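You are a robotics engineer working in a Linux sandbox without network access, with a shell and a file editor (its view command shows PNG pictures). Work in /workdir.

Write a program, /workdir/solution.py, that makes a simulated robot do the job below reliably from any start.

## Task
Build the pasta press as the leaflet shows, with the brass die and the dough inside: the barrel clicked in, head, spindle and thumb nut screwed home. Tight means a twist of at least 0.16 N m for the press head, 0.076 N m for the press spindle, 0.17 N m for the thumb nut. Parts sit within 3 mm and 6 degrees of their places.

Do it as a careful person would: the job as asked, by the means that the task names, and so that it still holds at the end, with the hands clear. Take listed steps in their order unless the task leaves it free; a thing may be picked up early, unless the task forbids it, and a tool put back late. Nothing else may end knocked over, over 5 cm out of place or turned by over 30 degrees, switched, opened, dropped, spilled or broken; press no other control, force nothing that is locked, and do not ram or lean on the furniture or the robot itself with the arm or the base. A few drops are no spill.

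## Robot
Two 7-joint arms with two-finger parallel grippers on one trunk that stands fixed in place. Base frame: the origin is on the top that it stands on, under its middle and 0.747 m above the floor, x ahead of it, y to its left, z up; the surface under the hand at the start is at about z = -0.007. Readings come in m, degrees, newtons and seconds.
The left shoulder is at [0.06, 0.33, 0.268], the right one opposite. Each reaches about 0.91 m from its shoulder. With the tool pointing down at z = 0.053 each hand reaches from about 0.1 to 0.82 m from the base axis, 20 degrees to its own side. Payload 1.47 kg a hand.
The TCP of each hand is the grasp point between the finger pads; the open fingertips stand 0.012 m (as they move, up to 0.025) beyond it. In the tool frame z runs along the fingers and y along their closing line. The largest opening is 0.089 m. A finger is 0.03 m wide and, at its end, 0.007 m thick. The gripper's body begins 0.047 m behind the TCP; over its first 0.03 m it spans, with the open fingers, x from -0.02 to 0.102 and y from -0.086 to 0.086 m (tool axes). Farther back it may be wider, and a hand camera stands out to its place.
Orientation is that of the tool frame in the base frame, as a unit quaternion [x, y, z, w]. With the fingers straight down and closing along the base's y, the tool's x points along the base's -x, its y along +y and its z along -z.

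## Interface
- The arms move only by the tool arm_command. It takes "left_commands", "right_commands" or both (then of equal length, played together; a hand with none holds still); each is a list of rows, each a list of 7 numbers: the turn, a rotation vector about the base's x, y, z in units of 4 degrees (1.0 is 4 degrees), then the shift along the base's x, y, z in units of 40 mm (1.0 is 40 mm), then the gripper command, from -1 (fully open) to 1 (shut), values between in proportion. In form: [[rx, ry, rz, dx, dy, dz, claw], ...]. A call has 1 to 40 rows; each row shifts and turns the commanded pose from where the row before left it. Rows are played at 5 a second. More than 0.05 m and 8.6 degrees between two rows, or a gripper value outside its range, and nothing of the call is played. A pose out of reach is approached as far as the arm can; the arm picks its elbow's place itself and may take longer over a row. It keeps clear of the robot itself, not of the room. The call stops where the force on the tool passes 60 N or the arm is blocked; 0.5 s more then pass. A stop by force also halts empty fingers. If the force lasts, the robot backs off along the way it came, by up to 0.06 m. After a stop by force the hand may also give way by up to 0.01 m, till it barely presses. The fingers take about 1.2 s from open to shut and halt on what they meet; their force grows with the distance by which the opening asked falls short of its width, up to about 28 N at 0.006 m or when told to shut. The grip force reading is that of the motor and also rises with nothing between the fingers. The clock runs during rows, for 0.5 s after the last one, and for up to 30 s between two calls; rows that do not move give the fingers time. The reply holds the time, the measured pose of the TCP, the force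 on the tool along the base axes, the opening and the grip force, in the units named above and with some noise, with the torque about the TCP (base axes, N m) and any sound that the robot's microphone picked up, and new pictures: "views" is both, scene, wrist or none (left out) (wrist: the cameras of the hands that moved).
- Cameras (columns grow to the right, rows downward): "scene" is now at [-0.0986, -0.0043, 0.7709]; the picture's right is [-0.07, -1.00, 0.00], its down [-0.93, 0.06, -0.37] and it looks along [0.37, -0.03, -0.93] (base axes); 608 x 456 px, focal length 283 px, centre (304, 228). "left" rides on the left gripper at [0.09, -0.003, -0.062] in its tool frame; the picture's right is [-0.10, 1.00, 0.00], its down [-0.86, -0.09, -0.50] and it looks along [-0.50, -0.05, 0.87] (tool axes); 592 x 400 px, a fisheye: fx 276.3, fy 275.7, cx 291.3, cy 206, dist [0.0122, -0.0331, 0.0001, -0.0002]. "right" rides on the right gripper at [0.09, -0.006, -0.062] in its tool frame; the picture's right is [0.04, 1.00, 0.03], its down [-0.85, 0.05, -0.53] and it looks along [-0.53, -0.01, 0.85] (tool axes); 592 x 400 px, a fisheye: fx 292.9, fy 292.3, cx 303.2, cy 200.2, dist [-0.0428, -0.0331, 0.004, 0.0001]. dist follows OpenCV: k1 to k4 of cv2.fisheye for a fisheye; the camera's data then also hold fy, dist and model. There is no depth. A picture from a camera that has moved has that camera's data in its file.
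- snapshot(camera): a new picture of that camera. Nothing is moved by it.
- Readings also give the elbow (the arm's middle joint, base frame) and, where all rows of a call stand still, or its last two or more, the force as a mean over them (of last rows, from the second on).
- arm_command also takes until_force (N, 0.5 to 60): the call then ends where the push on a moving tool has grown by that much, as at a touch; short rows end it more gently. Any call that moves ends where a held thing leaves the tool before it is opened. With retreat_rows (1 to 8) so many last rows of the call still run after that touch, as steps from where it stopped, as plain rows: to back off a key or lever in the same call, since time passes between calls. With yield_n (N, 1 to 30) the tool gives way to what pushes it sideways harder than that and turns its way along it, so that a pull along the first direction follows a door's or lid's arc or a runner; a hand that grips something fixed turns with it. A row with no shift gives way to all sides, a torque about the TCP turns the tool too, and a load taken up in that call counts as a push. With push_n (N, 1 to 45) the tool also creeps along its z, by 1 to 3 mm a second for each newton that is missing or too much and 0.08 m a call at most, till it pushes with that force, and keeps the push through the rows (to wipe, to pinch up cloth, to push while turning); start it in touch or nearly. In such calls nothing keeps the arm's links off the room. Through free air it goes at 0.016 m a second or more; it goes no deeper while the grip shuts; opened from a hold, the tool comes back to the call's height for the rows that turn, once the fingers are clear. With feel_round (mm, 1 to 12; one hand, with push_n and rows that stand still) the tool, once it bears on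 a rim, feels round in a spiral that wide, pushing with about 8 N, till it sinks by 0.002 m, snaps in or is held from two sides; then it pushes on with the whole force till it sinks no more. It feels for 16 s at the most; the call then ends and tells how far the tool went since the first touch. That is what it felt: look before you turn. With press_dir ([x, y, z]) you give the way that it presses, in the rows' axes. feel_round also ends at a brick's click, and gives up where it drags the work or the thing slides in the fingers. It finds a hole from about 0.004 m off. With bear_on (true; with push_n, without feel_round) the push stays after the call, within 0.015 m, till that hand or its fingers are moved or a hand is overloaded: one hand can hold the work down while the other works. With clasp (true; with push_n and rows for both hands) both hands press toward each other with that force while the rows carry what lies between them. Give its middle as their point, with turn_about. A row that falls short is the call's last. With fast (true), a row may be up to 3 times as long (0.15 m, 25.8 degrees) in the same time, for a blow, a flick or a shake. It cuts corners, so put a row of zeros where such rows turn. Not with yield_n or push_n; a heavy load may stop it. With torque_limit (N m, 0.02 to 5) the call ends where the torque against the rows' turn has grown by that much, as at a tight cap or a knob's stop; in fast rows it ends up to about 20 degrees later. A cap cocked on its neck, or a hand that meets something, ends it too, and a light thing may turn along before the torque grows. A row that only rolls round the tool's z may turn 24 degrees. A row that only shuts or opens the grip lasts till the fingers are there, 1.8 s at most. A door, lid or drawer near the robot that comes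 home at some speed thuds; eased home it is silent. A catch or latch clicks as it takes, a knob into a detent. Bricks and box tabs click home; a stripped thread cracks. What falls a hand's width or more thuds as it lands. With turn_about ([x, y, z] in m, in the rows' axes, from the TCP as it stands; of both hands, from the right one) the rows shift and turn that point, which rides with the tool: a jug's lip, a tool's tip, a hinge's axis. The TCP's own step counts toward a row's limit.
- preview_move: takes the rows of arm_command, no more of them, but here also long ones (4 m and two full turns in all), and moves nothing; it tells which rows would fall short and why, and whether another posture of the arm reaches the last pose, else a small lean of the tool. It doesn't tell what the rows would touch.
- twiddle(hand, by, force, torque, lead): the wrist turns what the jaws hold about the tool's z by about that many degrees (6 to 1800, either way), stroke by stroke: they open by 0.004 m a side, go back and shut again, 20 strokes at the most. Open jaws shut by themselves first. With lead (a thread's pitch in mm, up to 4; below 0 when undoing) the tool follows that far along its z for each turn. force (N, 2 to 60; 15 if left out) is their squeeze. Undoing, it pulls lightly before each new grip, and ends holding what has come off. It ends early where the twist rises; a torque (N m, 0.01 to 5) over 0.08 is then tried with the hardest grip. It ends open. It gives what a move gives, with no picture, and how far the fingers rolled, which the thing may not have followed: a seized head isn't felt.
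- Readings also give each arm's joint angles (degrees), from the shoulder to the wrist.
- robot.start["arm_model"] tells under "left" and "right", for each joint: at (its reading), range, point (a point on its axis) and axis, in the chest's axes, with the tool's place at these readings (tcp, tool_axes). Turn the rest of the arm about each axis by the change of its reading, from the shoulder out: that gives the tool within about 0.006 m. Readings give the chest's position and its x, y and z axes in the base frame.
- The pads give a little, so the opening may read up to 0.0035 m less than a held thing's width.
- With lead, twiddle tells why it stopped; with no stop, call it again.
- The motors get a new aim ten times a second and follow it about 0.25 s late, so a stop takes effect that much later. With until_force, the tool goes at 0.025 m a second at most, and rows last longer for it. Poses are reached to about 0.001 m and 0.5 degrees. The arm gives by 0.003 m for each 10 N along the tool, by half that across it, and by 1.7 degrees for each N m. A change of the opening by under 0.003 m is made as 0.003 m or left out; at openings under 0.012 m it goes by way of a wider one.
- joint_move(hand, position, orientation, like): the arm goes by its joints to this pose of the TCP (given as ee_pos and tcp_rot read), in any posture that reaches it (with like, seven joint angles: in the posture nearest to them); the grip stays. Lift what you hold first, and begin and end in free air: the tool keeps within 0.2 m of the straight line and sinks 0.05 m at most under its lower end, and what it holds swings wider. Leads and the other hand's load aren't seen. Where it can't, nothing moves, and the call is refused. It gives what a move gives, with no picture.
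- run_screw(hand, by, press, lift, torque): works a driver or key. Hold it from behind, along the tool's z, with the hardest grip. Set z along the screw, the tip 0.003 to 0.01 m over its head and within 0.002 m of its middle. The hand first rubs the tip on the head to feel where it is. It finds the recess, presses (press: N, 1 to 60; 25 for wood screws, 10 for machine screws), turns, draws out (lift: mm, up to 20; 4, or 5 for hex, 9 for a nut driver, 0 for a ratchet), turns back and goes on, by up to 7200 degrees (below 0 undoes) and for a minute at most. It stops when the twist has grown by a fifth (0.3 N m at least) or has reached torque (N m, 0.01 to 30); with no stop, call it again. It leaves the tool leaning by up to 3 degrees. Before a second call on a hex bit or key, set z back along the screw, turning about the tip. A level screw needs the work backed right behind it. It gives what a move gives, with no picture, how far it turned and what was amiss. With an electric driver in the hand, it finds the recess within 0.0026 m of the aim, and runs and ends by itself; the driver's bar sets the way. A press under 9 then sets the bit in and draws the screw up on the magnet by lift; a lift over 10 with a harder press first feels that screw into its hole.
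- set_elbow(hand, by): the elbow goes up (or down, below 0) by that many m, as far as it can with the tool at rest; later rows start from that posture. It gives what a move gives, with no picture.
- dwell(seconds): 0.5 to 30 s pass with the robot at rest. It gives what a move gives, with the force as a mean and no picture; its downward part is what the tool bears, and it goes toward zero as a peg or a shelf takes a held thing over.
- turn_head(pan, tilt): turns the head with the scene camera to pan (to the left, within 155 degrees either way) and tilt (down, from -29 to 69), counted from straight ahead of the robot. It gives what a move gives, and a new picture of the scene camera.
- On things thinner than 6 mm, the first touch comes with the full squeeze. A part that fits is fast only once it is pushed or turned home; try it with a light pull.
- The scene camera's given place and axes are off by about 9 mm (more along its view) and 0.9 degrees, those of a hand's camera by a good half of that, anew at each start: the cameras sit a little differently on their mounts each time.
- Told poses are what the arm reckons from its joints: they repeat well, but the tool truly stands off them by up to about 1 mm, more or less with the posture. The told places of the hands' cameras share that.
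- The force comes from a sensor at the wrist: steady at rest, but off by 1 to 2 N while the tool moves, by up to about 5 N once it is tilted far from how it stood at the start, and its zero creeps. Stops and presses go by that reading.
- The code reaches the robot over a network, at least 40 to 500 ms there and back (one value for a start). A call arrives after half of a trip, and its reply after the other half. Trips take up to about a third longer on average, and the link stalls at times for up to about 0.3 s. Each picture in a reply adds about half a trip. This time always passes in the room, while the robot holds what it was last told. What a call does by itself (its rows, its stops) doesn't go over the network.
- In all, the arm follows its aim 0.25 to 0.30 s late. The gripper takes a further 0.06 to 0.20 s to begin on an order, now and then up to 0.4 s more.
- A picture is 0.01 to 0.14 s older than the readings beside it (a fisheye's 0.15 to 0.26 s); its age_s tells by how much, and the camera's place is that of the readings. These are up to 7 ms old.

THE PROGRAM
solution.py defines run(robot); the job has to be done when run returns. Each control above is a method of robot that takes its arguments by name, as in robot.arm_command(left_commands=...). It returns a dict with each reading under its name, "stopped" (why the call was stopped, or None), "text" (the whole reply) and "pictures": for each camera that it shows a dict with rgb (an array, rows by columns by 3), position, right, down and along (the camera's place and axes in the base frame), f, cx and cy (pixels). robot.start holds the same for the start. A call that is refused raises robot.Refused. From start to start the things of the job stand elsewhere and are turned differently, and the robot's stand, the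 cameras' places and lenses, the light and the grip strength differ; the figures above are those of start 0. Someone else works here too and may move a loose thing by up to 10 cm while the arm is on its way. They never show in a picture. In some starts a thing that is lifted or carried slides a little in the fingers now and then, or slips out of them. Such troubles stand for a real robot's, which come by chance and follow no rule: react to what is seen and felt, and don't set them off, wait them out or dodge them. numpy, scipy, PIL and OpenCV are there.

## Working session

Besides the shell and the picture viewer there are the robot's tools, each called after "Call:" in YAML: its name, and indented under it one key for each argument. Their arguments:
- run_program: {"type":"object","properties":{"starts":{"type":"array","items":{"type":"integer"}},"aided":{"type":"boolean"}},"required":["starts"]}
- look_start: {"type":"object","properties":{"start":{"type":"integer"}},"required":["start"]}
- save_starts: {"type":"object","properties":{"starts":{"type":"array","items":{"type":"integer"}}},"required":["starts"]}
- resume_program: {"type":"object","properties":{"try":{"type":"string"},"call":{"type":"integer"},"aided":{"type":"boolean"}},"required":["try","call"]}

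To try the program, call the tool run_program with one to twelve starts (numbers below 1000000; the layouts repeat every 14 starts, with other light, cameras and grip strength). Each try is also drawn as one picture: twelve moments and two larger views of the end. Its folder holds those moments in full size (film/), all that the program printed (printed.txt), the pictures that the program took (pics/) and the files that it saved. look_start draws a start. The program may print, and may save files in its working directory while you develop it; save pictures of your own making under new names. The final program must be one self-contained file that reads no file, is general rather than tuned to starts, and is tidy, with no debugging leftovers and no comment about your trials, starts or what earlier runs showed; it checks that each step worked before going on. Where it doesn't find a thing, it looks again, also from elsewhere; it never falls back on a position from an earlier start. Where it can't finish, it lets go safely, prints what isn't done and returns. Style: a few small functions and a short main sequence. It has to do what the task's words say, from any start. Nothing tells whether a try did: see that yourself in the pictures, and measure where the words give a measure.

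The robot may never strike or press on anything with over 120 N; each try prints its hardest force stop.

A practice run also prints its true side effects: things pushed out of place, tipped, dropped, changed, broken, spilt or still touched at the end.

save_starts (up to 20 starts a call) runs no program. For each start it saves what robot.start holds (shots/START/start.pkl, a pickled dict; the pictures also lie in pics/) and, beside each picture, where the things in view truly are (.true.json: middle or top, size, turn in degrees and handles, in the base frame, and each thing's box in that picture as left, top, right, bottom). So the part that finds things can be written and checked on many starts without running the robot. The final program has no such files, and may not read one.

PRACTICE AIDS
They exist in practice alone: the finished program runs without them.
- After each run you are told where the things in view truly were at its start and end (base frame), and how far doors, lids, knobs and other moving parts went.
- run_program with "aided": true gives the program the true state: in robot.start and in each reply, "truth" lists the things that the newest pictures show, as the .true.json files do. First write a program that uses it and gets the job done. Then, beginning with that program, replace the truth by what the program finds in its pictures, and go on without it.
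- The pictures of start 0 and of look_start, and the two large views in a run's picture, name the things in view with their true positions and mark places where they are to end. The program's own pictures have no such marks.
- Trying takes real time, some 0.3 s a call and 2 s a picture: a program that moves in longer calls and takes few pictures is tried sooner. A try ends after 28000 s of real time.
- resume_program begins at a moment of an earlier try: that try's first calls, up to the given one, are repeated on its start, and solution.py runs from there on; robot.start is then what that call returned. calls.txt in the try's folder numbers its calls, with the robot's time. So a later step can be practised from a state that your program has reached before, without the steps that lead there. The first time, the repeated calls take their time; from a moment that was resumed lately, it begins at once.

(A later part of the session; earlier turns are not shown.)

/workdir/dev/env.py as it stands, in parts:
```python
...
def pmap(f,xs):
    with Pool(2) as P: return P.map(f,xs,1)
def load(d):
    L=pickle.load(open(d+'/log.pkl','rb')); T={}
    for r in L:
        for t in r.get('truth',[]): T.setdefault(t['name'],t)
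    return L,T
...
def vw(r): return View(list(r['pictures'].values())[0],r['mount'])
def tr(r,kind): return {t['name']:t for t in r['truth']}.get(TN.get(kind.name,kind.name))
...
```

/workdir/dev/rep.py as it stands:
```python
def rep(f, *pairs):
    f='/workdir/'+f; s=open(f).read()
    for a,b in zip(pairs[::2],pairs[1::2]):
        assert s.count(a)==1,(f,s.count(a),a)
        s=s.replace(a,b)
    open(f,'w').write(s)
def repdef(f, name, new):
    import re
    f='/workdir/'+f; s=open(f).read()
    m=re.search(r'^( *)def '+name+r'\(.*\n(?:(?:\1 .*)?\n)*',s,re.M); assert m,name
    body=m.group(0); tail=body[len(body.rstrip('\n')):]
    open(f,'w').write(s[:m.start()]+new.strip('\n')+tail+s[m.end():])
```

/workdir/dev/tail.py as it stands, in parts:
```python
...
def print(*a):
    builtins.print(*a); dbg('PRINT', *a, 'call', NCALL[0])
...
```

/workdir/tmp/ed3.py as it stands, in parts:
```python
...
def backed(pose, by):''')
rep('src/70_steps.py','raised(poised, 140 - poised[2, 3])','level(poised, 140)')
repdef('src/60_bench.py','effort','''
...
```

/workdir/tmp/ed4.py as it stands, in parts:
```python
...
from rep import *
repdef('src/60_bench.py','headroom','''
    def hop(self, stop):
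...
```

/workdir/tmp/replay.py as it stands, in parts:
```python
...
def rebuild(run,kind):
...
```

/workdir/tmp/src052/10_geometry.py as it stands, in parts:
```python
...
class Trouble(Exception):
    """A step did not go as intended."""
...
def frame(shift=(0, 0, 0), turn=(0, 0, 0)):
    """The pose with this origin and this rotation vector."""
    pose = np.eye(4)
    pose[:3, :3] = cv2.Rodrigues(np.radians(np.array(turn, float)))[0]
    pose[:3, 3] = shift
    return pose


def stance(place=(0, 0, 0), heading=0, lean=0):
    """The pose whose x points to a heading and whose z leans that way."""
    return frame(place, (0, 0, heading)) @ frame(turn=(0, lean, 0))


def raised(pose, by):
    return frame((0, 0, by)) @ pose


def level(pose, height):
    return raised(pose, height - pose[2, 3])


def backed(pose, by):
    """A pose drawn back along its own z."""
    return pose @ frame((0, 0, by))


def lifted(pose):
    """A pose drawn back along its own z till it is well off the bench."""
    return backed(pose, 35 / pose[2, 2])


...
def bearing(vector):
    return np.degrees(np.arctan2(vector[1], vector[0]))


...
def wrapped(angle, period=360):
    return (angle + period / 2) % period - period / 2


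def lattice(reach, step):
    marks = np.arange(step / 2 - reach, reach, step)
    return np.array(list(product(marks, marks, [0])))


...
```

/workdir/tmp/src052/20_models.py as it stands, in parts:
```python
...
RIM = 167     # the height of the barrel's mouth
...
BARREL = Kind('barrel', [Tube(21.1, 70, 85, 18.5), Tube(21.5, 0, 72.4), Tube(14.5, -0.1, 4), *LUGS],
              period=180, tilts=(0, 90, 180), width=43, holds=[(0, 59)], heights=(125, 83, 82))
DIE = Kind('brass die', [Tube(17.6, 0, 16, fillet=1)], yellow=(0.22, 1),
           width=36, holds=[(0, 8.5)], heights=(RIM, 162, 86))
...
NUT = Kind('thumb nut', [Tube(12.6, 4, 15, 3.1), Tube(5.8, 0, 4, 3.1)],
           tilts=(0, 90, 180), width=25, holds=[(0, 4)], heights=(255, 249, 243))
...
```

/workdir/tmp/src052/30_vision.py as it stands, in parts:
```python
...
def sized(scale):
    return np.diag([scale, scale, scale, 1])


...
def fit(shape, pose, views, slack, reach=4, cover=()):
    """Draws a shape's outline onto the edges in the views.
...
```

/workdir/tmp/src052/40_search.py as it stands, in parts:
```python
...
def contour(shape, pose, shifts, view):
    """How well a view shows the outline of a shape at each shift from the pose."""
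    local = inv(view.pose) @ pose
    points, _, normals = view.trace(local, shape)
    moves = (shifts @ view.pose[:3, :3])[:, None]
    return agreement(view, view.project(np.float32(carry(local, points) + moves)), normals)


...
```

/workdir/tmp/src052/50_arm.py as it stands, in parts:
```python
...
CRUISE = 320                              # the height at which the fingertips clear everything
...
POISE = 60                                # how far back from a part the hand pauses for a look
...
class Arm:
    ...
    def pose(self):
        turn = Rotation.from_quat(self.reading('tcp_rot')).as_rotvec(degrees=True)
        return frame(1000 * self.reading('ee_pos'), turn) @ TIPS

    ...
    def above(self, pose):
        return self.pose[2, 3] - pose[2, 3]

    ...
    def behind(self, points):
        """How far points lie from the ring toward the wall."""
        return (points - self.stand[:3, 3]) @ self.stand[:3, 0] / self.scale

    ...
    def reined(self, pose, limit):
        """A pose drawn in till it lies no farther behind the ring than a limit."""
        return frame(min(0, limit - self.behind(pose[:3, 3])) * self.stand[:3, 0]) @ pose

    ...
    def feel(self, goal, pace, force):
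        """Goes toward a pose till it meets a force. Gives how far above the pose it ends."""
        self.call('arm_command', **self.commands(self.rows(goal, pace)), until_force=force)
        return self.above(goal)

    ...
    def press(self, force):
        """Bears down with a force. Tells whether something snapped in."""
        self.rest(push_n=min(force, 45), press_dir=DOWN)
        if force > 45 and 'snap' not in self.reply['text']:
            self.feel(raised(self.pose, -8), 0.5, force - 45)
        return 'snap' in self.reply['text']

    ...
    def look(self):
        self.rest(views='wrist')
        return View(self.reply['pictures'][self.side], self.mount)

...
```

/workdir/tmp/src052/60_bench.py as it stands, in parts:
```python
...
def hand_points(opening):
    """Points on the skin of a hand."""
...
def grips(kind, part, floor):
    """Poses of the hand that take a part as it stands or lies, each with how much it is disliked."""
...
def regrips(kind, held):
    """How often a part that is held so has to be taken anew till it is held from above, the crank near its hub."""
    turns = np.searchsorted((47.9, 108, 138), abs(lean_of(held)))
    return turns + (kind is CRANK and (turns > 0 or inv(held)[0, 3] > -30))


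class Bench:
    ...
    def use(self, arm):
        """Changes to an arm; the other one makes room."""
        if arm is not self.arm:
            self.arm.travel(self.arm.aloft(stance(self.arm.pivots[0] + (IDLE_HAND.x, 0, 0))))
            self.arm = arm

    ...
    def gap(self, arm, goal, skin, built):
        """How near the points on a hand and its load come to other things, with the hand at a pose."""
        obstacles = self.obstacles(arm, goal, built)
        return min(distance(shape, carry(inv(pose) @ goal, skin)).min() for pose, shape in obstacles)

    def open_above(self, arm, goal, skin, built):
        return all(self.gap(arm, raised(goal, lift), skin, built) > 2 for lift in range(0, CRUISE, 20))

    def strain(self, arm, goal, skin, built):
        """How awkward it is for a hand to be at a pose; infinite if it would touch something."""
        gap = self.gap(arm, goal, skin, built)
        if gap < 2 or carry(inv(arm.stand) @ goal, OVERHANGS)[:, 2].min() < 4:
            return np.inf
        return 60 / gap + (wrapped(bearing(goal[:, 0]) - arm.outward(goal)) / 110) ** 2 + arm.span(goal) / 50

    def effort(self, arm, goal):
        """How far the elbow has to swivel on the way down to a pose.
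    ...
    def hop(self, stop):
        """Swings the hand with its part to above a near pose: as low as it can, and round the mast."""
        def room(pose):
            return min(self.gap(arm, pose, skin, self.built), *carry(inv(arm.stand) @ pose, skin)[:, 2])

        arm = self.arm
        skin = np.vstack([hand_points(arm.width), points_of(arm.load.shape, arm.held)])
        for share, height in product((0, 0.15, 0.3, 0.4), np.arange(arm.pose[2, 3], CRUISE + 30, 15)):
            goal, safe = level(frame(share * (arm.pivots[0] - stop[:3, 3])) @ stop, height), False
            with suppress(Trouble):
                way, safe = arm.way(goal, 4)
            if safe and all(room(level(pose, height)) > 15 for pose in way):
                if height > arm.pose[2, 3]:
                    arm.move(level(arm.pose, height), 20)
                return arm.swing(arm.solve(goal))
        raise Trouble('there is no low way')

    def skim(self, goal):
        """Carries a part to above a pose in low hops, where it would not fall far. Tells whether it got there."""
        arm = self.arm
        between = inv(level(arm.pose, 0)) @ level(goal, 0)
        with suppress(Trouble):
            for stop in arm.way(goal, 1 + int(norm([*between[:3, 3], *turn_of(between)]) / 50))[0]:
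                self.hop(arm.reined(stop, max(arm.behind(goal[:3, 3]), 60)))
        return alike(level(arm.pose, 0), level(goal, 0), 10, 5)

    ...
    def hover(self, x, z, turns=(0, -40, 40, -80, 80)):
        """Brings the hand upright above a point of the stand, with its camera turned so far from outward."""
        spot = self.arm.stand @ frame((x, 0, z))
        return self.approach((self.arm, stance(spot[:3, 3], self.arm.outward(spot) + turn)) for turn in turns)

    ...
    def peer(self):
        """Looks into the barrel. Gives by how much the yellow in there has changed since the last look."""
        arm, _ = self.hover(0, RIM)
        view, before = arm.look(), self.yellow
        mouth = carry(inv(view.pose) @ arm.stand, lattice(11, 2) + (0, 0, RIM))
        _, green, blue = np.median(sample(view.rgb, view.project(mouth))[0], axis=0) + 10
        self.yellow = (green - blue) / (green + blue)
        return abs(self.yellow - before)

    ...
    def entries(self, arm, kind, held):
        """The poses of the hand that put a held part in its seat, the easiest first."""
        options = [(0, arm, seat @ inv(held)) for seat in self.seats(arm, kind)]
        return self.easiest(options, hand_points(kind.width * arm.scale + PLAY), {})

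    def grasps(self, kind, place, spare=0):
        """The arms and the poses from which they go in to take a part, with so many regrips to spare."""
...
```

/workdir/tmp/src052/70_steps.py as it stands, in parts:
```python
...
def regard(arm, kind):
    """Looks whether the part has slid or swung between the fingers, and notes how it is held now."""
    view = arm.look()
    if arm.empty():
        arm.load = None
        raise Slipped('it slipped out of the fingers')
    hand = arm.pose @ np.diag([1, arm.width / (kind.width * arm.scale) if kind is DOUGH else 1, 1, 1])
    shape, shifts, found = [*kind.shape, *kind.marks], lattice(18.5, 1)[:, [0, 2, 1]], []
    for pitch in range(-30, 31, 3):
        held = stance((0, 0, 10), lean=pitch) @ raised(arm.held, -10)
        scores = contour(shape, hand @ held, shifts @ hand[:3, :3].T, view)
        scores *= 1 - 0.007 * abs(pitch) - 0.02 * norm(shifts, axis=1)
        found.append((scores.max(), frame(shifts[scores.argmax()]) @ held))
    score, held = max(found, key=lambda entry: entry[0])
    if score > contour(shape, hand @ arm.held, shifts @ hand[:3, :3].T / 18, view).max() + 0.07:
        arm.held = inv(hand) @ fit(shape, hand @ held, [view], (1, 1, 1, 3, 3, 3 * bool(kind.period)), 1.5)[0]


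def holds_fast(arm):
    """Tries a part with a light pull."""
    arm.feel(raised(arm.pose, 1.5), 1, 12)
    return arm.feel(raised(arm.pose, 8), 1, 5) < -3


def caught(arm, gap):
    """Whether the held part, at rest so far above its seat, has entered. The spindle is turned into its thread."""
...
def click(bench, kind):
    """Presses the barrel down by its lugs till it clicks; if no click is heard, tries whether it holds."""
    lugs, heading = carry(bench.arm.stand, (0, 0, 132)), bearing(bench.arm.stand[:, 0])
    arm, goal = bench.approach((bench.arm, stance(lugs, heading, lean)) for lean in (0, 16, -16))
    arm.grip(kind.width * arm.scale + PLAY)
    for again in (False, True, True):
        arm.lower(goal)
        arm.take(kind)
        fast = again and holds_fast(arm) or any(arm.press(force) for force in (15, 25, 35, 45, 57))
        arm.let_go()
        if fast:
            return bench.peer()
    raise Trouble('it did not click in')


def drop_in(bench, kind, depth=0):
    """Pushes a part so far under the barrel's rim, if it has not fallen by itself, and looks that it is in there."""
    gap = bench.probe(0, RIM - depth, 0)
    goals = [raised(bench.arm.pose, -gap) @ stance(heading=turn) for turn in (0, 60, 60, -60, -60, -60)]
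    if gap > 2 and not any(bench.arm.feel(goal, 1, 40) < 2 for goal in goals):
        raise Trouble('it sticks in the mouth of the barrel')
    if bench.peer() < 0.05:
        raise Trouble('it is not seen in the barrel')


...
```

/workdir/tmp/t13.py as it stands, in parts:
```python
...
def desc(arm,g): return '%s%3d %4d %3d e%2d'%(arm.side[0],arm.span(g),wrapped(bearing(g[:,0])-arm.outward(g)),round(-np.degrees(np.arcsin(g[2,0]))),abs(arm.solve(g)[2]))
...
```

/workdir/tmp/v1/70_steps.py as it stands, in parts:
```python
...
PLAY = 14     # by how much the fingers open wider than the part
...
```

```bash
cd /workdir && cat > tmp/tyaw.py <<'E'
exec(open('/workdir/dev/env.py').read())
def one(d):
    out=[]
    for r in pickle.load(open(d+'/log.pkl','rb')):
        if r.get('kind')=='barrel' and 'held' in r and 'truth' in r and tr(r,BARREL) and tr(r,BARREL)['tilt']<20:
            v=vw(r); t=tr(r,BARREL); P=r['hand']@r['held']; sh=lattice(9.5,1)[:,[0,2,1]]@r['hand'][:3,:3].T
            S=[(contour(BARREL.shape,P@stance(heading=y),sh,v)) for y in range(-12,13,2)]
            i=int(np.argmax([s.max() for s in S])); Q=frame(sh[S[i].argmax()])@P
            F=fit(BARREL.shape,P,[v],(2,2,2,2,2,4),3)[0]
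            out.append('%+.0f>%+d(%.2f,%.2f) f%+.0f'%(wrapped(t['yaw']-bearing(P[:,0]),180),2*i-12,S[i].max()-S[6].max(),S[i].max()-contour(BARREL.shape,P,sh/9,v).max(),wrapped(bearing(F[:,0])-bearing(P[:,0]))))
    return d[-13:]+' '+' | '.join(out)
for l in pmap(one,sorted(glob.glob('/workdir/runs/049*')+glob.glob('/workdir/runs/052*'))): print(l)
E
OMP_NUM_THREADS=1 python3 tmp/tyaw.py
```

```text
049_start4004 -1>+2(0.02,0.03) f+1 | -1>-4(0.01,0.00) f-1
049_start4005 -0>+0(0.00,0.01) f+0 | -2>-2(0.01,0.41) f-4
049_start4006 +2>+0(0.00,0.01) f+1 | +1>+0(0.00,-0.01) f+0
049_start4007 +0>+0(0.00,-0.03) f-0 | +0>+0(0.00,0.01) f+0
049_start4008 +1>+0(0.00,-0.01) f+0 | +1>+4(0.02,0.03) f-0
049_start4009 -0>+0(0.00,-0.01) f-0 | +0>+0(0.00,0.02) f+0
049_start4010 -1>+0(0.00,-0.01) f-0 | -1>+0(0.00,-0.01) f+0
049_start4011 +0>+2(0.00,-0.02) f-0 | +0>+0(0.00,0.03) f+0
049_start4013 +1>-2(0.00,-0.01) f-0 | +0>-2(0.01,-0.00) f-0
049_start4015 +1>+0(0.00,-0.00) f+1 | -0>+0(0.00,-0.00) f+1
049_start4016 -0>+0(0.00,-0.00) f+0 | +0>+0(0.00,-0.00) f-0
049_start4017 -0>+2(0.03,0.02) f+0 | +0>+2(0.02,0.02) f+1
052_start3015 -0>+0(0.00,-0.00) f-0 | -0>+2(0.00,-0.00) f+1
052_start4007 +0>+0(0.00,-0.02) f+0 | +1>+0(0.00,-0.01) f-0
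052_start4008 -0>+0(0.00,-0.01) f-1 | +0>+2(0.02,-0.00) f+0 | +0>+0(0.00,-0.02) f+1
052_start5001 -1>+0(0.00,-0.04) f+0 | +5>+4(0.08,0.18) f+5 | +8>+8(0.04,0.10) f+8 | +8>+8(0.06,0.14) f+8
052_start5005 -1>-2(0.02,0.02) f-2 | -1>-2(0.03,0.03) f-0
052_start5008 +0>+0(0.00,-0.00) f-1 | +0>+0(0.00,-0.01) f+0
052_start5012 -0>+2(0.01,0.06) f+3 | -0>+2(0.01,0.02) f-1
052_start5013 -1>+0(0.00,-0.00) f-1 | -1>-2(0.02,0.01) f-1
052_start5014 -0>-2(0.01,0.01) f+0 | -1>-2(0.02,0.01) f+0
052_start5023 +0>+0(0.00,-0.00) f-0 | +0>+2(0.00,-0.00) f+0
```

```bash
cd /workdir && grep -E "^CAL" runs/052_start5013/dbg.txt; awk '$1==576{f=1} /DONE thumb/{exit} f' runs/052_start5013/dbg.txt | grep -E "IDENT|held|take/|free_hand/feel|stopped|heard|PREVIEW|REFUSED" | grep -v twiddle | sed -E 's/ F \S+ \S+ \S+//' | cut -c1-150 | head -40
```

```text
CAL left (500.9 349.6 -9.0 h132.7 t0.0) S 0.953
576 skim/hop/move l t1290 (560.8 518.0 45.1 h-67.2 t-0.4) w0.0 11.5 q -21 24 0 113 0 42 -87  stopped in row 3 (left hand): the held thing left the too
IDENT thumb nut 0.63 (534.1 536.3 5.4 h-47.3 t180.0) TRUE 534 536 z-9..6 yaw 54 tilt 180
640 take/grip/rest l t1435 (530.1 541.1 4.2 h132.5 t-48.0) w24.8 27.7 q 0 48 -8 87 -32 77 142 
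   held thumb nut (560.0 507.9 41.0 h-47.8 t-179.8) TRUE 560 508 z27..41 yaw 54 tilt 180
645 skim/hop/swing l t1450 (521.1 500.5 40.6 h41.0 t36.0) w0.0 20.5 q -4 44 -10 81 -9 85 24  stopped (left hand): the held thing left the tool; the co
649 travel/rise/can_move PREVIEW left hand would fall short: row 19, 20, 21 (row 19: the arm is stretched; short by 0.009 m and 0.0 degrees; no clear 
IDENT thumb nut 0.57 (414.3 471.9 5.3 h-47.3 t180.0) TRUE 414 472 z-9..6 yaw -41 tilt 180
713 take/grip/rest l t1602 (408.0 470.5 4.9 h-167.2 t-47.9) w24.0 27.6 q -15 42 -4 95 -2 89 174 
   held thumb nut (451.4 480.1 40.6 h-47.3 t-179.9) TRUE 451 480 z26..41 yaw -44 tilt 179
724 install/free_hand/feel l t1626 (448.8 482.6 0.1 h44.9 t33.1) w24.0 28.0 q -19 35 -8 104 15 73 8  stopped in row 10 (left hand): the force on the t
IDENT thumb nut 0.56 (453.2 480.3 3.1 h-136.0 t86.8) TRUE 449 476 z-13..21 yaw 135 tilt 90
766 take/grip/rest l t1709 (442.8 469.2 -5.5 h46.2 t0.1) w24.0 27.8 q -47 14 26 141 -14 26 36 
   held thumb nut (453.9 480.7 38.1 h-134.9 t86.8) TRUE 449 476 z22..55 yaw 136 tilt 90
777 install/free_hand/feel l t1734 (452.7 468.6 -5.9 h-179.7 t-2.8) w24.0 27.8 q -24 15 4 137 -3 30 164  stopped in row 11 (left hand): the force on t
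IDENT thumb nut 0.54 (437.0 471.5 3.1 h1.7 t88.0) TRUE 444 472 z-12..19 yaw -90 tilt 90
823 take/grip/rest l t1826 (451.3 471.2 -6.5 h0.5 t-0.2) w24.4 27.9 q -48 15 26 140 -15 26 -8 
   held thumb nut (436.6 471.5 37.9 h1.0 t88.0) TRUE 444 472 z23..54 yaw -90 tilt 90
830 install/free_hand/feel l t1840 (457.8 477.7 -6.5 h44.8 t1.9) w24.4 28.1 q -24 15 3 136 0 29 24  stopped in row 13 (left hand): the force on the to
IDENT thumb nut 0.52 (450.6 464.2 3.1 h43.8 t88.7) TRUE 456 469 z-13..21 yaw -45 tilt 90
874 take/grip/rest l t1928 (460.7 472.9 -4.2 h45.4 t15.9) w24.4 27.5 q -18 23 -4 122 10 49 15 
   held thumb nut (457.7 470.2 38.4 h40.6 t88.7) TRUE 462 475 z21..55 yaw -45 tilt 90
881 install/free_hand/feel l t1940 (472.9 484.2 -3.5 h44.6 t17.4) w24.4 27.6 q -19 26 -4 117 10 53 13  stopped in row 10 (left hand): the force on the
IDENT thumb nut 0.58 (468.2 470.3 3.1 h39.1 t88.0) TRUE 473 475 z-10..18 yaw -45 tilt 90
923 take/grip/rest l t2026 (475.2 478.2 1.1 h45.5 t32.0) w24.4 27.8 q -27 37 2 100 9 73 14 
   held thumb nut (482.4 486.1 37.2 h38.3 t88.0) TRUE 487 492 z24..52 yaw -44 tilt 90
939 install/free_hand/feel l t2072 (348.0 336.4 4.3 h134.9 t-56.1) w24.4 28.1 q 22 32 -3 120 -20 80 166  stopped in row 11 (left hand): the force on t
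IDENT thumb nut 0.82 (350.3 334.6 -8.8 h132.7 t0.0) TRUE 350 335 z-9..6 yaw 36 tilt 0
982 take/grip/rest l t2165 (350.1 334.8 -4.2 h-47.2 t0.3) w24.4 27.5 q -47 -7 50 165 15 20 -58 
   held thumb nut (350.1 334.6 26.1 h132.7 t-0.0) TRUE 350 335 z26..41 yaw 36 tilt 0
   held thumb nut (500.2 349.3 253.4 h-167.4 t0.3) TRUE 501 350 z254..268 yaw 100 tilt 0
996 install/enter/feel l t2187 (500.6 349.1 233.0 h12.6 t0.3) w24.0 27.4 q -9 -6 6 119 1 67 9  stopped in row 11 (left hand): the force on the tool ch
1007 take/grip/rest l t2202 (499.9 349.8 232.2 h-17.6 t0.4) w24.0 27.6 q -7 -6 4 119 0 67 -20 
1062 install/screw/wind l t2516 (500.7 349.6 226.7 h-74.5 t-0.2) w37.6 0.0 q 2 -6 -4 119 0 66 -76  fingers rolled: 48.0 strokes: 2 stopped: the twist 
1073 screw/probe/feel l t2533 (500.9 348.9 236.6 h2.1 t0.1) w0.0 22.9 q -8 -6 6 118 0 68 -1  stopped in row 12 (left hand): the force on the tool chan
```

```bash
cd /workdir && python3 - <<'E'
exec(open('dev/rep.py').read())
rep('src/70_steps.py','''    for pitch in range(-30, 31, 3):
        held = stance((0, 0, 10), lean=pitch) @ raised(arm.held, -10)
''','''    for pitch, yaw in product(range(-30, 31, 3), range(-12, 13, 4) if kind is BARREL else [0]):
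        held = stance((0, 0, 10), lean=pitch) @ raised(arm.held, -10) @ stance(heading=yaw)
''',
'''        fast = again and holds_fast(arm) or any(arm.press(force) for force in (15, 25, 35, 45, 57))
''','''        if arm.above(goal) > 2:
            raise Trouble('its lugs are not in the notches')
        fast = again and holds_fast(arm) or any(arm.press(force) for force in (15, 25, 35, 45, 57))
''',
"    if bench.peer() < 0.05:","    if bench.peer() * (1 if kind is DIE else -1) < 0.06:")
repdef('src/70_steps.py','holds_fast','''
def holds_fast(arm):
    """Tries a part with light pulls; one that only rubs comes along."""
    goal = raised(arm.pose, 9.5)
    arm.feel(raised(arm.pose, 1.5), 1, 12)
    return all(arm.feel(goal, 1, 5) < -3 for _ in range(3))
''')
rep('src/60_bench.py','''        """Looks into the barrel. Gives by how much the yellow in there has changed since the last look."""
        arm, _ = self.hover(0, RIM)
''','''        """Looks into the barrel, always with one camera. Gives how much yellower it is than at the last look."""
        self.use(self.arms[-1])
        arm, _ = self.hover(0, RIM)
''',"return abs(self.yellow - before)","return self.yellow - before",
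'''                self.hop(arm.reined(stop, max(arm.behind(goal[:3, 3]), 60)))
''','''                least = goal[2, 3] + 35 if norm((stop - arm.stand)[:2, 3]) < 110 else 0   # it rises beside the plate
                self.hop(arm.reined(level(stop, max(least, arm.pose[2, 3])), max(arm.behind(goal[:3, 3]), 60)))
''',"np.arange(arm.pose[2, 3], CRUISE + 30, 15)","np.arange(stop[2, 3], CRUISE + 30, 15)",
"                if height > arm.pose[2, 3]:","                if height > arm.pose[2, 3] + 1:")
E
grep -h -B1 -A1 -E "<genexpr>/press/rest" runs/05[12]*/dbg.txt | grep "take/grip" | awk '{print $7}' | tr '\n' ' '; echo; for d in runs/05[12]*; do grep -E "^CAL" $d/dbg.txt | tail -1 | awk '{printf "%.1f ", $5+132*$9}'; done; echo
cat > tmp/t5013.py <<'E'
exec(open('/workdir/tmp/replay.py').read())
b,A=rebuild('052_start5013',NUT); arm=b.arm; st=arm.stand; S=sized(arm.scale)
skin=hand_points(NUT.width*arm.scale+PLAY)
for x,y,z,h,t in [(437,471.5,3.1,1.7,88),(450.6,464.2,3.1,43.8,88.7),(468.2,470.3,3.1,39.1,88)]:
    part=stance((x,y,z),h,t)@S; print(x,y,[desc(*o) for o in b.grasps(NUT,inv(st)@part)])
    for d,g in grips(NUT,part,st[2,3]):
        held=inv(g)@part
        if regrips(NUT,held)==0: print('   lean',round(-np.degrees(np.arcsin(g[2,0]))),'gap %.1f'%b.gap(arm,g,skin,b.built),'strain %.1f'%b.strain(arm,g,skin,b.built),b.open_above(arm,lifted(g),skin,b.built),b.open_above(arm,backed(g,POISE),skin,b.built),'eff %.0f'%b.effort(arm,g),any(b.entries(arm,NUT,held)))
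E
OMP_NUM_THREADS=1 python3 tmp/t5013.py; awk '$1==805{f=1} $1==817{exit} f' runs/052_start5013/dbg.txt | cut -c1-200
```

```text
132.4 128.4 134.8 128.5 125.8 127.7 125.6 129.3 132.5 112.6 135.4 136.0 136.4 133.6 116.7 130.9 126.5 
131.7 127.6 135.3 128.1 124.9 128.0 125.6 129.3 132.0 112.7 131.9 135.7 136.1 133.5 116.8 131.0 126.9 
437 471.5 ['l455  163 -48 e11', 'l458  163 -56 e11']
   lean -56 gap 3.4 strain 28.1 True True eff 10 True
   lean -48 gap 9.6 strain 16.7 True True eff 10 True
450.6 464.2 []
   lean -56 gap 3.3 strain 28.5 True True eff inf True
   lean -48 gap 6.7 strain 19.4 True True eff inf True
468.2 470.3 []
   lean -56 gap 6.5 strain 20.1 True True eff inf True
   lean -48 gap 7.4 strain 19.1 True True eff inf True
```

```bash
cd /workdir && wc -l src/*.py && cat src/70_steps.py
```

```text
  185 src/10_geometry.py
   56 src/20_models.py
  114 src/30_vision.py
   91 src/40_search.py
  226 src/50_arm.py
  361 src/60_bench.py
  273 src/70_steps.py
 1306 total
# ---------------------------------------------------------------- handling a part

def sight(bench, kind, pose, views):
    """The pose of a part on the bench, after one more close look at where it is thought to be."""
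    views.append(bench.arm.look())
    shape = [*kind.shape, *kind.base] if bench.in_base(kind, pose) else kind.shape
    turns = bool(kind.period) or abs(pose[2, 2]) < 0.5
    pose, _, _ = fit(shape, pose, views, (8, 8, 0.5, 0, 0, 5 * turns), 8 / len(views))
    if contour(shape, pose, HERE, views[-1])[0] < (0.17, 0.3, 0.15)[len(views) - 1]:
        raise Trouble('it is not where it was')
    return pose


def draw_out(bench, kind, place):
    """Slides a part that is hemmed in to where it can be taken, with the fingertips on its top or astride it."""
    opening = kind.width / 2 if abs(place[2, 2]) < 0.5 else 0
    for shift in bench.ways_out(kind, place):
        with suppress(Trouble):
            arm, goal = bench.approach(bench.perches(kind, place, shift, hand_points(opening)))
            arm.grip(opening)
            arm.lower(raised(goal, 6))
            arm.feel(raised(goal, -15), 2, 2)
            arm.rub(shift @ arm.pose, 3 if kind is DOUGH else 7)
            arm.move(backed(arm.pose, 45), 15)
            bench.inspect(kind, inv(arm.stand) @ shift @ arm.stand @ place)
            return


def reach_for(bench, kind):
    """Puts the open fingers round a part, looking at it again and again on the way. Gives its pose in the hand."""
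    place = bench.places.pop(kind)
    for arm in bench.arms:
        arm.grip(kind.width * arm.scale + PLAY)
    if len(kind.shape) == 1 and place[2, 2] < 0.5 and not any(bench.grasps(kind, place)):
        place = place @ frame((0, 0, top_of(kind)), (180, 0, 0))   # a plain cylinder may go in either way up
    try:
        arm, poised = bench.approach(chain(bench.grasps(kind, place), bench.grasps(kind, place, 4)), bench.barred)
    except Trouble:
        draw_out(bench, kind, place)
        raise
    part, views = arm.stand @ place, []
    beside = inv(part) @ poised
    bench.barred.append((arm, poised))
    arm.move(level(poised, 140))
    part = sight(bench, kind, part, views)
    arm.lower(part @ beside)
    part = sight(bench, kind, part, views)
    arm.move(part @ beside)
    arm.creep(backed(part @ beside, -POISE))
    bench.barred.pop()
    return inv(arm.pose) @ sight(bench, kind, part, views)


def fetch(bench, kind):
    """Picks a part up. The fingers centre it and square it as they shut."""
    held, arm = reach_for(bench, kind), bench.arm
    arm.take(kind)
    held = frame(turn=np.degrees(held[1, 2]) * np.cross((0, 1, 0), held[:3, 2]) / arm.scale ** 2) @ held
    if kind is CRANK and not regrips(kind, held):
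        held = stance(heading=-wrapped(bearing(held[:, 1]) - 90, 180)) @ held
    arm.load, arm.held = kind, frame((0, -held[1, 3], 0)) @ held
    arm.move(raised(arm.pose, 35) if kind.base else lifted(arm.pose), 8)


def regard(arm, kind):
    """Looks whether the part has slid or swung between the fingers, and notes how it is held now."""
    view = arm.look()
    if arm.empty():
        arm.load = None
        raise Slipped('it slipped out of the fingers')
    hand = arm.pose @ np.diag([1, arm.width / (kind.width * arm.scale) if kind is DOUGH else 1, 1, 1])
    shape, shifts, found = [*kind.shape, *kind.marks], lattice(18.5, 1)[:, [0, 2, 1]], []
    for pitch, yaw in product(range(-30, 31, 3), range(-12, 13, 4) if kind is BARREL else [0]):
        held = stance((0, 0, 10), lean=pitch) @ raised(arm.held, -10) @ stance(heading=yaw)
        scores = contour(shape, hand @ held, shifts @ hand[:3, :3].T, view)
        scores *= 1 - 0.007 * abs(pitch) - 0.02 * norm(shifts, axis=1)
        found.append((scores.max(), frame(shifts[scores.argmax()]) @ held))
    score, held = max(found, key=lambda entry: entry[0])
    if score > contour(shape, hand @ arm.held, shifts @ hand[:3, :3].T / 18, view).max() + 0.07:
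        arm.held = inv(hand) @ fit(shape, hand @ held, [view], (1, 1, 1, 3, 3, 3 * bool(kind.period)), 1.5)[0]


def holds_fast(arm):
    """Tries a part with light pulls; one that only rubs comes along."""
    goal = raised(arm.pose, 9.5)
    arm.feel(raised(arm.pose, 1.5), 1, 12)
    return all(arm.feel(goal, 1, 5) < -3 for _ in range(3))


def caught(arm, gap):
    """Whether the held part, at rest so far above its seat, has entered. The spindle is turned into its thread."""
    if arm.load is SPINDLE and gap < 12:
        for _ in range(3):
            arm.feel(about(arm.stand, -16) @ arm.pose, 1, 10)
    return gap < 3 and arm.load is not SPINDLE or gap < 12 and holds_fast(arm)


def enter(bench, kind):
    """Lowers the held part into the press, feeling for the opening if it meets a rim, and lets go."""
    arm = bench.arm
    clear = arm.scale * (kind.heights[0] - kind.heights[1]) + 20
    for twist in (0, 4, -4, 8, -8):
        regard(arm, kind)
        if regrips(kind, arm.held):
            raise Trouble('it has to be set down and taken anew')
        _, goal = bench.approach(bench.entries(arm, kind, arm.held))
        seat = about(arm.stand, twist) @ goal @ arm.held
        arm.move(raised(goal, clear))
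        regard(arm, kind)
        goal = seat @ inv(arm.held)
        arm.move(raised(goal, clear - 8), 5)
        if caught(arm, arm.feel(goal, 2, 3)):
            return arm.let_go()
        arm.rest(push_n=5, feel_round=4, press_dir=DOWN)
        if caught(arm, arm.feel(raised(arm.pose, -arm.above(goal)), 2, 3)):
            return arm.let_go()
        arm.feel(raised(arm.pose, clear), 5, 15)
        if arm.reply['stopped']:
            return arm.let_go()
    raise Trouble('it did not go in')


def free_hand(bench):
    """Sets down what the hand still holds where it can be taken anew, and opens the hand."""
    arm, kind = bench.arm, bench.arm.load
    if kind:
        _, goal = bench.approach(bench.berths(arm, kind), bench.barred)
        bench.barred.append((arm, goal))
        arm.lower(raised(goal, 10))
        arm.feel(raised(goal, -8), 1, 3)
        arm.let_go()
        bench.inspect(kind, inv(arm.stand) @ goal @ arm.held)
    else:
        arm.let_go()


def withdraw(arm):
    """Lowers anything that is still held till it rests, and takes the hand clear of the work."""
    with suppress(Trouble, Slipped):
        if arm.load:
            arm.feel(raised(arm.pose, -arm.above(arm.stand)), 5, 3)
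            arm.let_go()
        arm.move(raised(arm.aloft(arm.pose), 70))


# ---------------------------------------------------------------- fastening a part

def click(bench, kind):
    """Presses the barrel down by its lugs till it clicks; if no click is heard, tries whether it holds."""
    lugs, heading = carry(bench.arm.stand, (0, 0, 132)), bearing(bench.arm.stand[:, 0])
    arm, goal = bench.approach((bench.arm, stance(lugs, heading, lean)) for lean in (0, 16, -16))
    arm.grip(kind.width * arm.scale + PLAY)
    for again in (False, True, True):
        arm.lower(goal)
        arm.take(kind)
        if arm.above(goal) > 2:
            raise Trouble('its lugs are not in the notches')
        fast = again and holds_fast(arm) or any(arm.press(force) for force in (15, 25, 35, 45, 57))
        arm.let_go()
        if fast:
            return bench.peer()
    raise Trouble('it did not click in')


def drop_in(bench, kind, depth=0):
    """Pushes a part so far under the barrel's rim, if it has not fallen by itself, and looks that it is in there."""
    gap = bench.probe(0, RIM - depth, 0)
    goals = [raised(bench.arm.pose, -gap) @ stance(heading=turn) for turn in (0, 60, 60, -60, -60, -60)]
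    if gap > 2 and not any(bench.arm.feel(goal, 1, 40) < 2 for goal in goals):
        raise Trouble('it sticks in the mouth of the barrel')
    if bench.peer() * (1 if kind is DIE else -1) < 0.06:
        raise Trouble('it is not seen in the barrel')


def wind(arm, goal, travel, torque, lead):
    """Gives a part quarter turns from a pose, and follows it down its thread. Tells whether it has become tight."""
    for stroke in range(50):
        arm.move(raised(goal, -arm.scale * min(stroke * lead / 4, travel)))
        arm.call('twiddle', hand=arm.side, by=90, torque=torque, lead=min(lead, 4))
        if 'stopped:' in arm.reply['text']:
            break
    return 'rose to the torque' in arm.reply['text']


def screw(bench, kind, torque, lead):
    """Turns a part till it is tight and feels that it is home; if it binds too high, undoes it and tries again."""
    arm, proud, tight = bench.arm, kind.heights[1] - kind.heights[2], False
    for _ in range(4):
        _, goal = bench.hover(0, kind.heights[2] + proud + kind.holds[0][1], (-20, -40, 0))
        arm.grip(kind.width * arm.scale + PLAY)
        arm.lower(goal)
        arm.take(kind)
        arm.grip(arm.width + PLAY)
        if tight:
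            arm.call('twiddle', hand=arm.side, by=-400, lead=-min(lead, 4))
        tight = not tight and wind(arm, goal, proud, torque, lead)
        arm.let_go()
        proud = bench.probe(0, kind.heights[2] + top_of(kind), 4) / arm.scale
        if tight and abs(proud) < 2.8:
            return
    raise Trouble('it did not screw home')


def behold(bench, kind, places, height):
    """Looks at the top of the press from a height, and notes which of these places a part has there."""
    arm = bench.arm
    arm.grip(WIDEST)
    views = bench.tour(arm, [(0, 0, height, heading, 0) for heading in (-60, 0, 60)])
    score, pose = ranked(kind, kind.shape, [arm.stand @ place for place in places], lattice(2, 0.5), views)[0]
    if score < 0.2:
        raise Trouble('it is not seen in its place')
    bench.built[kind] = inv(arm.stand) @ fit(kind.shape, pose, views, (1, 1, 1, 0, 0, 10), 1)[0]


def screw_spindle(bench, kind):
    screw(bench, kind, torque=0.14, lead=6)
    behold(bench, kind, [stance((0, 0, kind.heights[2]), turn) for turn in range(0, 90, 2)], 245)


def lay_on(bench, kind):
    """Makes sure that the crank is on the square; it sags till the nut is tight."""
    hubs = [stance((0, 0, kind.heights[2]), bearing(bench.built[SPINDLE][:, 0]) + quarter + play, sag)
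            for quarter, play, sag in product(range(0, 360, 90), range(-10, 11, 2), range(0, 11, 2))]
    behold(bench, kind, [hub @ frame((THROW, 0, 0)) for hub in hubs], CRUISE)


# ---------------------------------------------------------------- the job

STEPS = [(BARREL, click), (DIE, drop_in), (DOUGH, drop_in), (PISTON, partial(drop_in, depth=10)),
         (HEAD, partial(screw, torque=0.3, lead=2)), (SPINDLE, screw_spindle),
         (CRANK, lay_on), (NUT, partial(screw, torque=0.3, lead=1.1))]


def install(bench, kind, fasten):
    """Fits one part, and begins again if it is moved, slips or does not go in.

    A part that is nowhere on the bench may be in the press already; fastening it will show.
    """
    tries = 9
    while tries > 0:
        try:
            if bench.find(kind):
                fetch(bench, kind)
                enter(bench, kind)
            else:
                tries -= 3
            fasten(bench, kind)
            bench.built.setdefault(kind, stance((0, 0, kind.heights[2]), 90))
            return
        except (Trouble, Slipped) as trouble:
            print(f'{kind.name}: {trouble}')
            tries -= 1
        for _ in range(3):
            with suppress(Trouble, Slipped):
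                free_hand(bench)
                break
        if bench.arm.load:
            break
    raise Trouble(f'the {kind.name} could not be fitted')


def run(robot):
    bench, to_do = None, list(STEPS)
    try:
        bench = Bench(robot)
        while to_do:
            install(bench, *to_do[0])
            to_do.pop(0)
        print('The pasta press is built.')
    except Trouble as trouble:
        print(f'Stopped, as {trouble}. Not fitted:', ', '.join(kind.name for kind, _ in to_do))
    if bench:
        withdraw(bench.arm)
```

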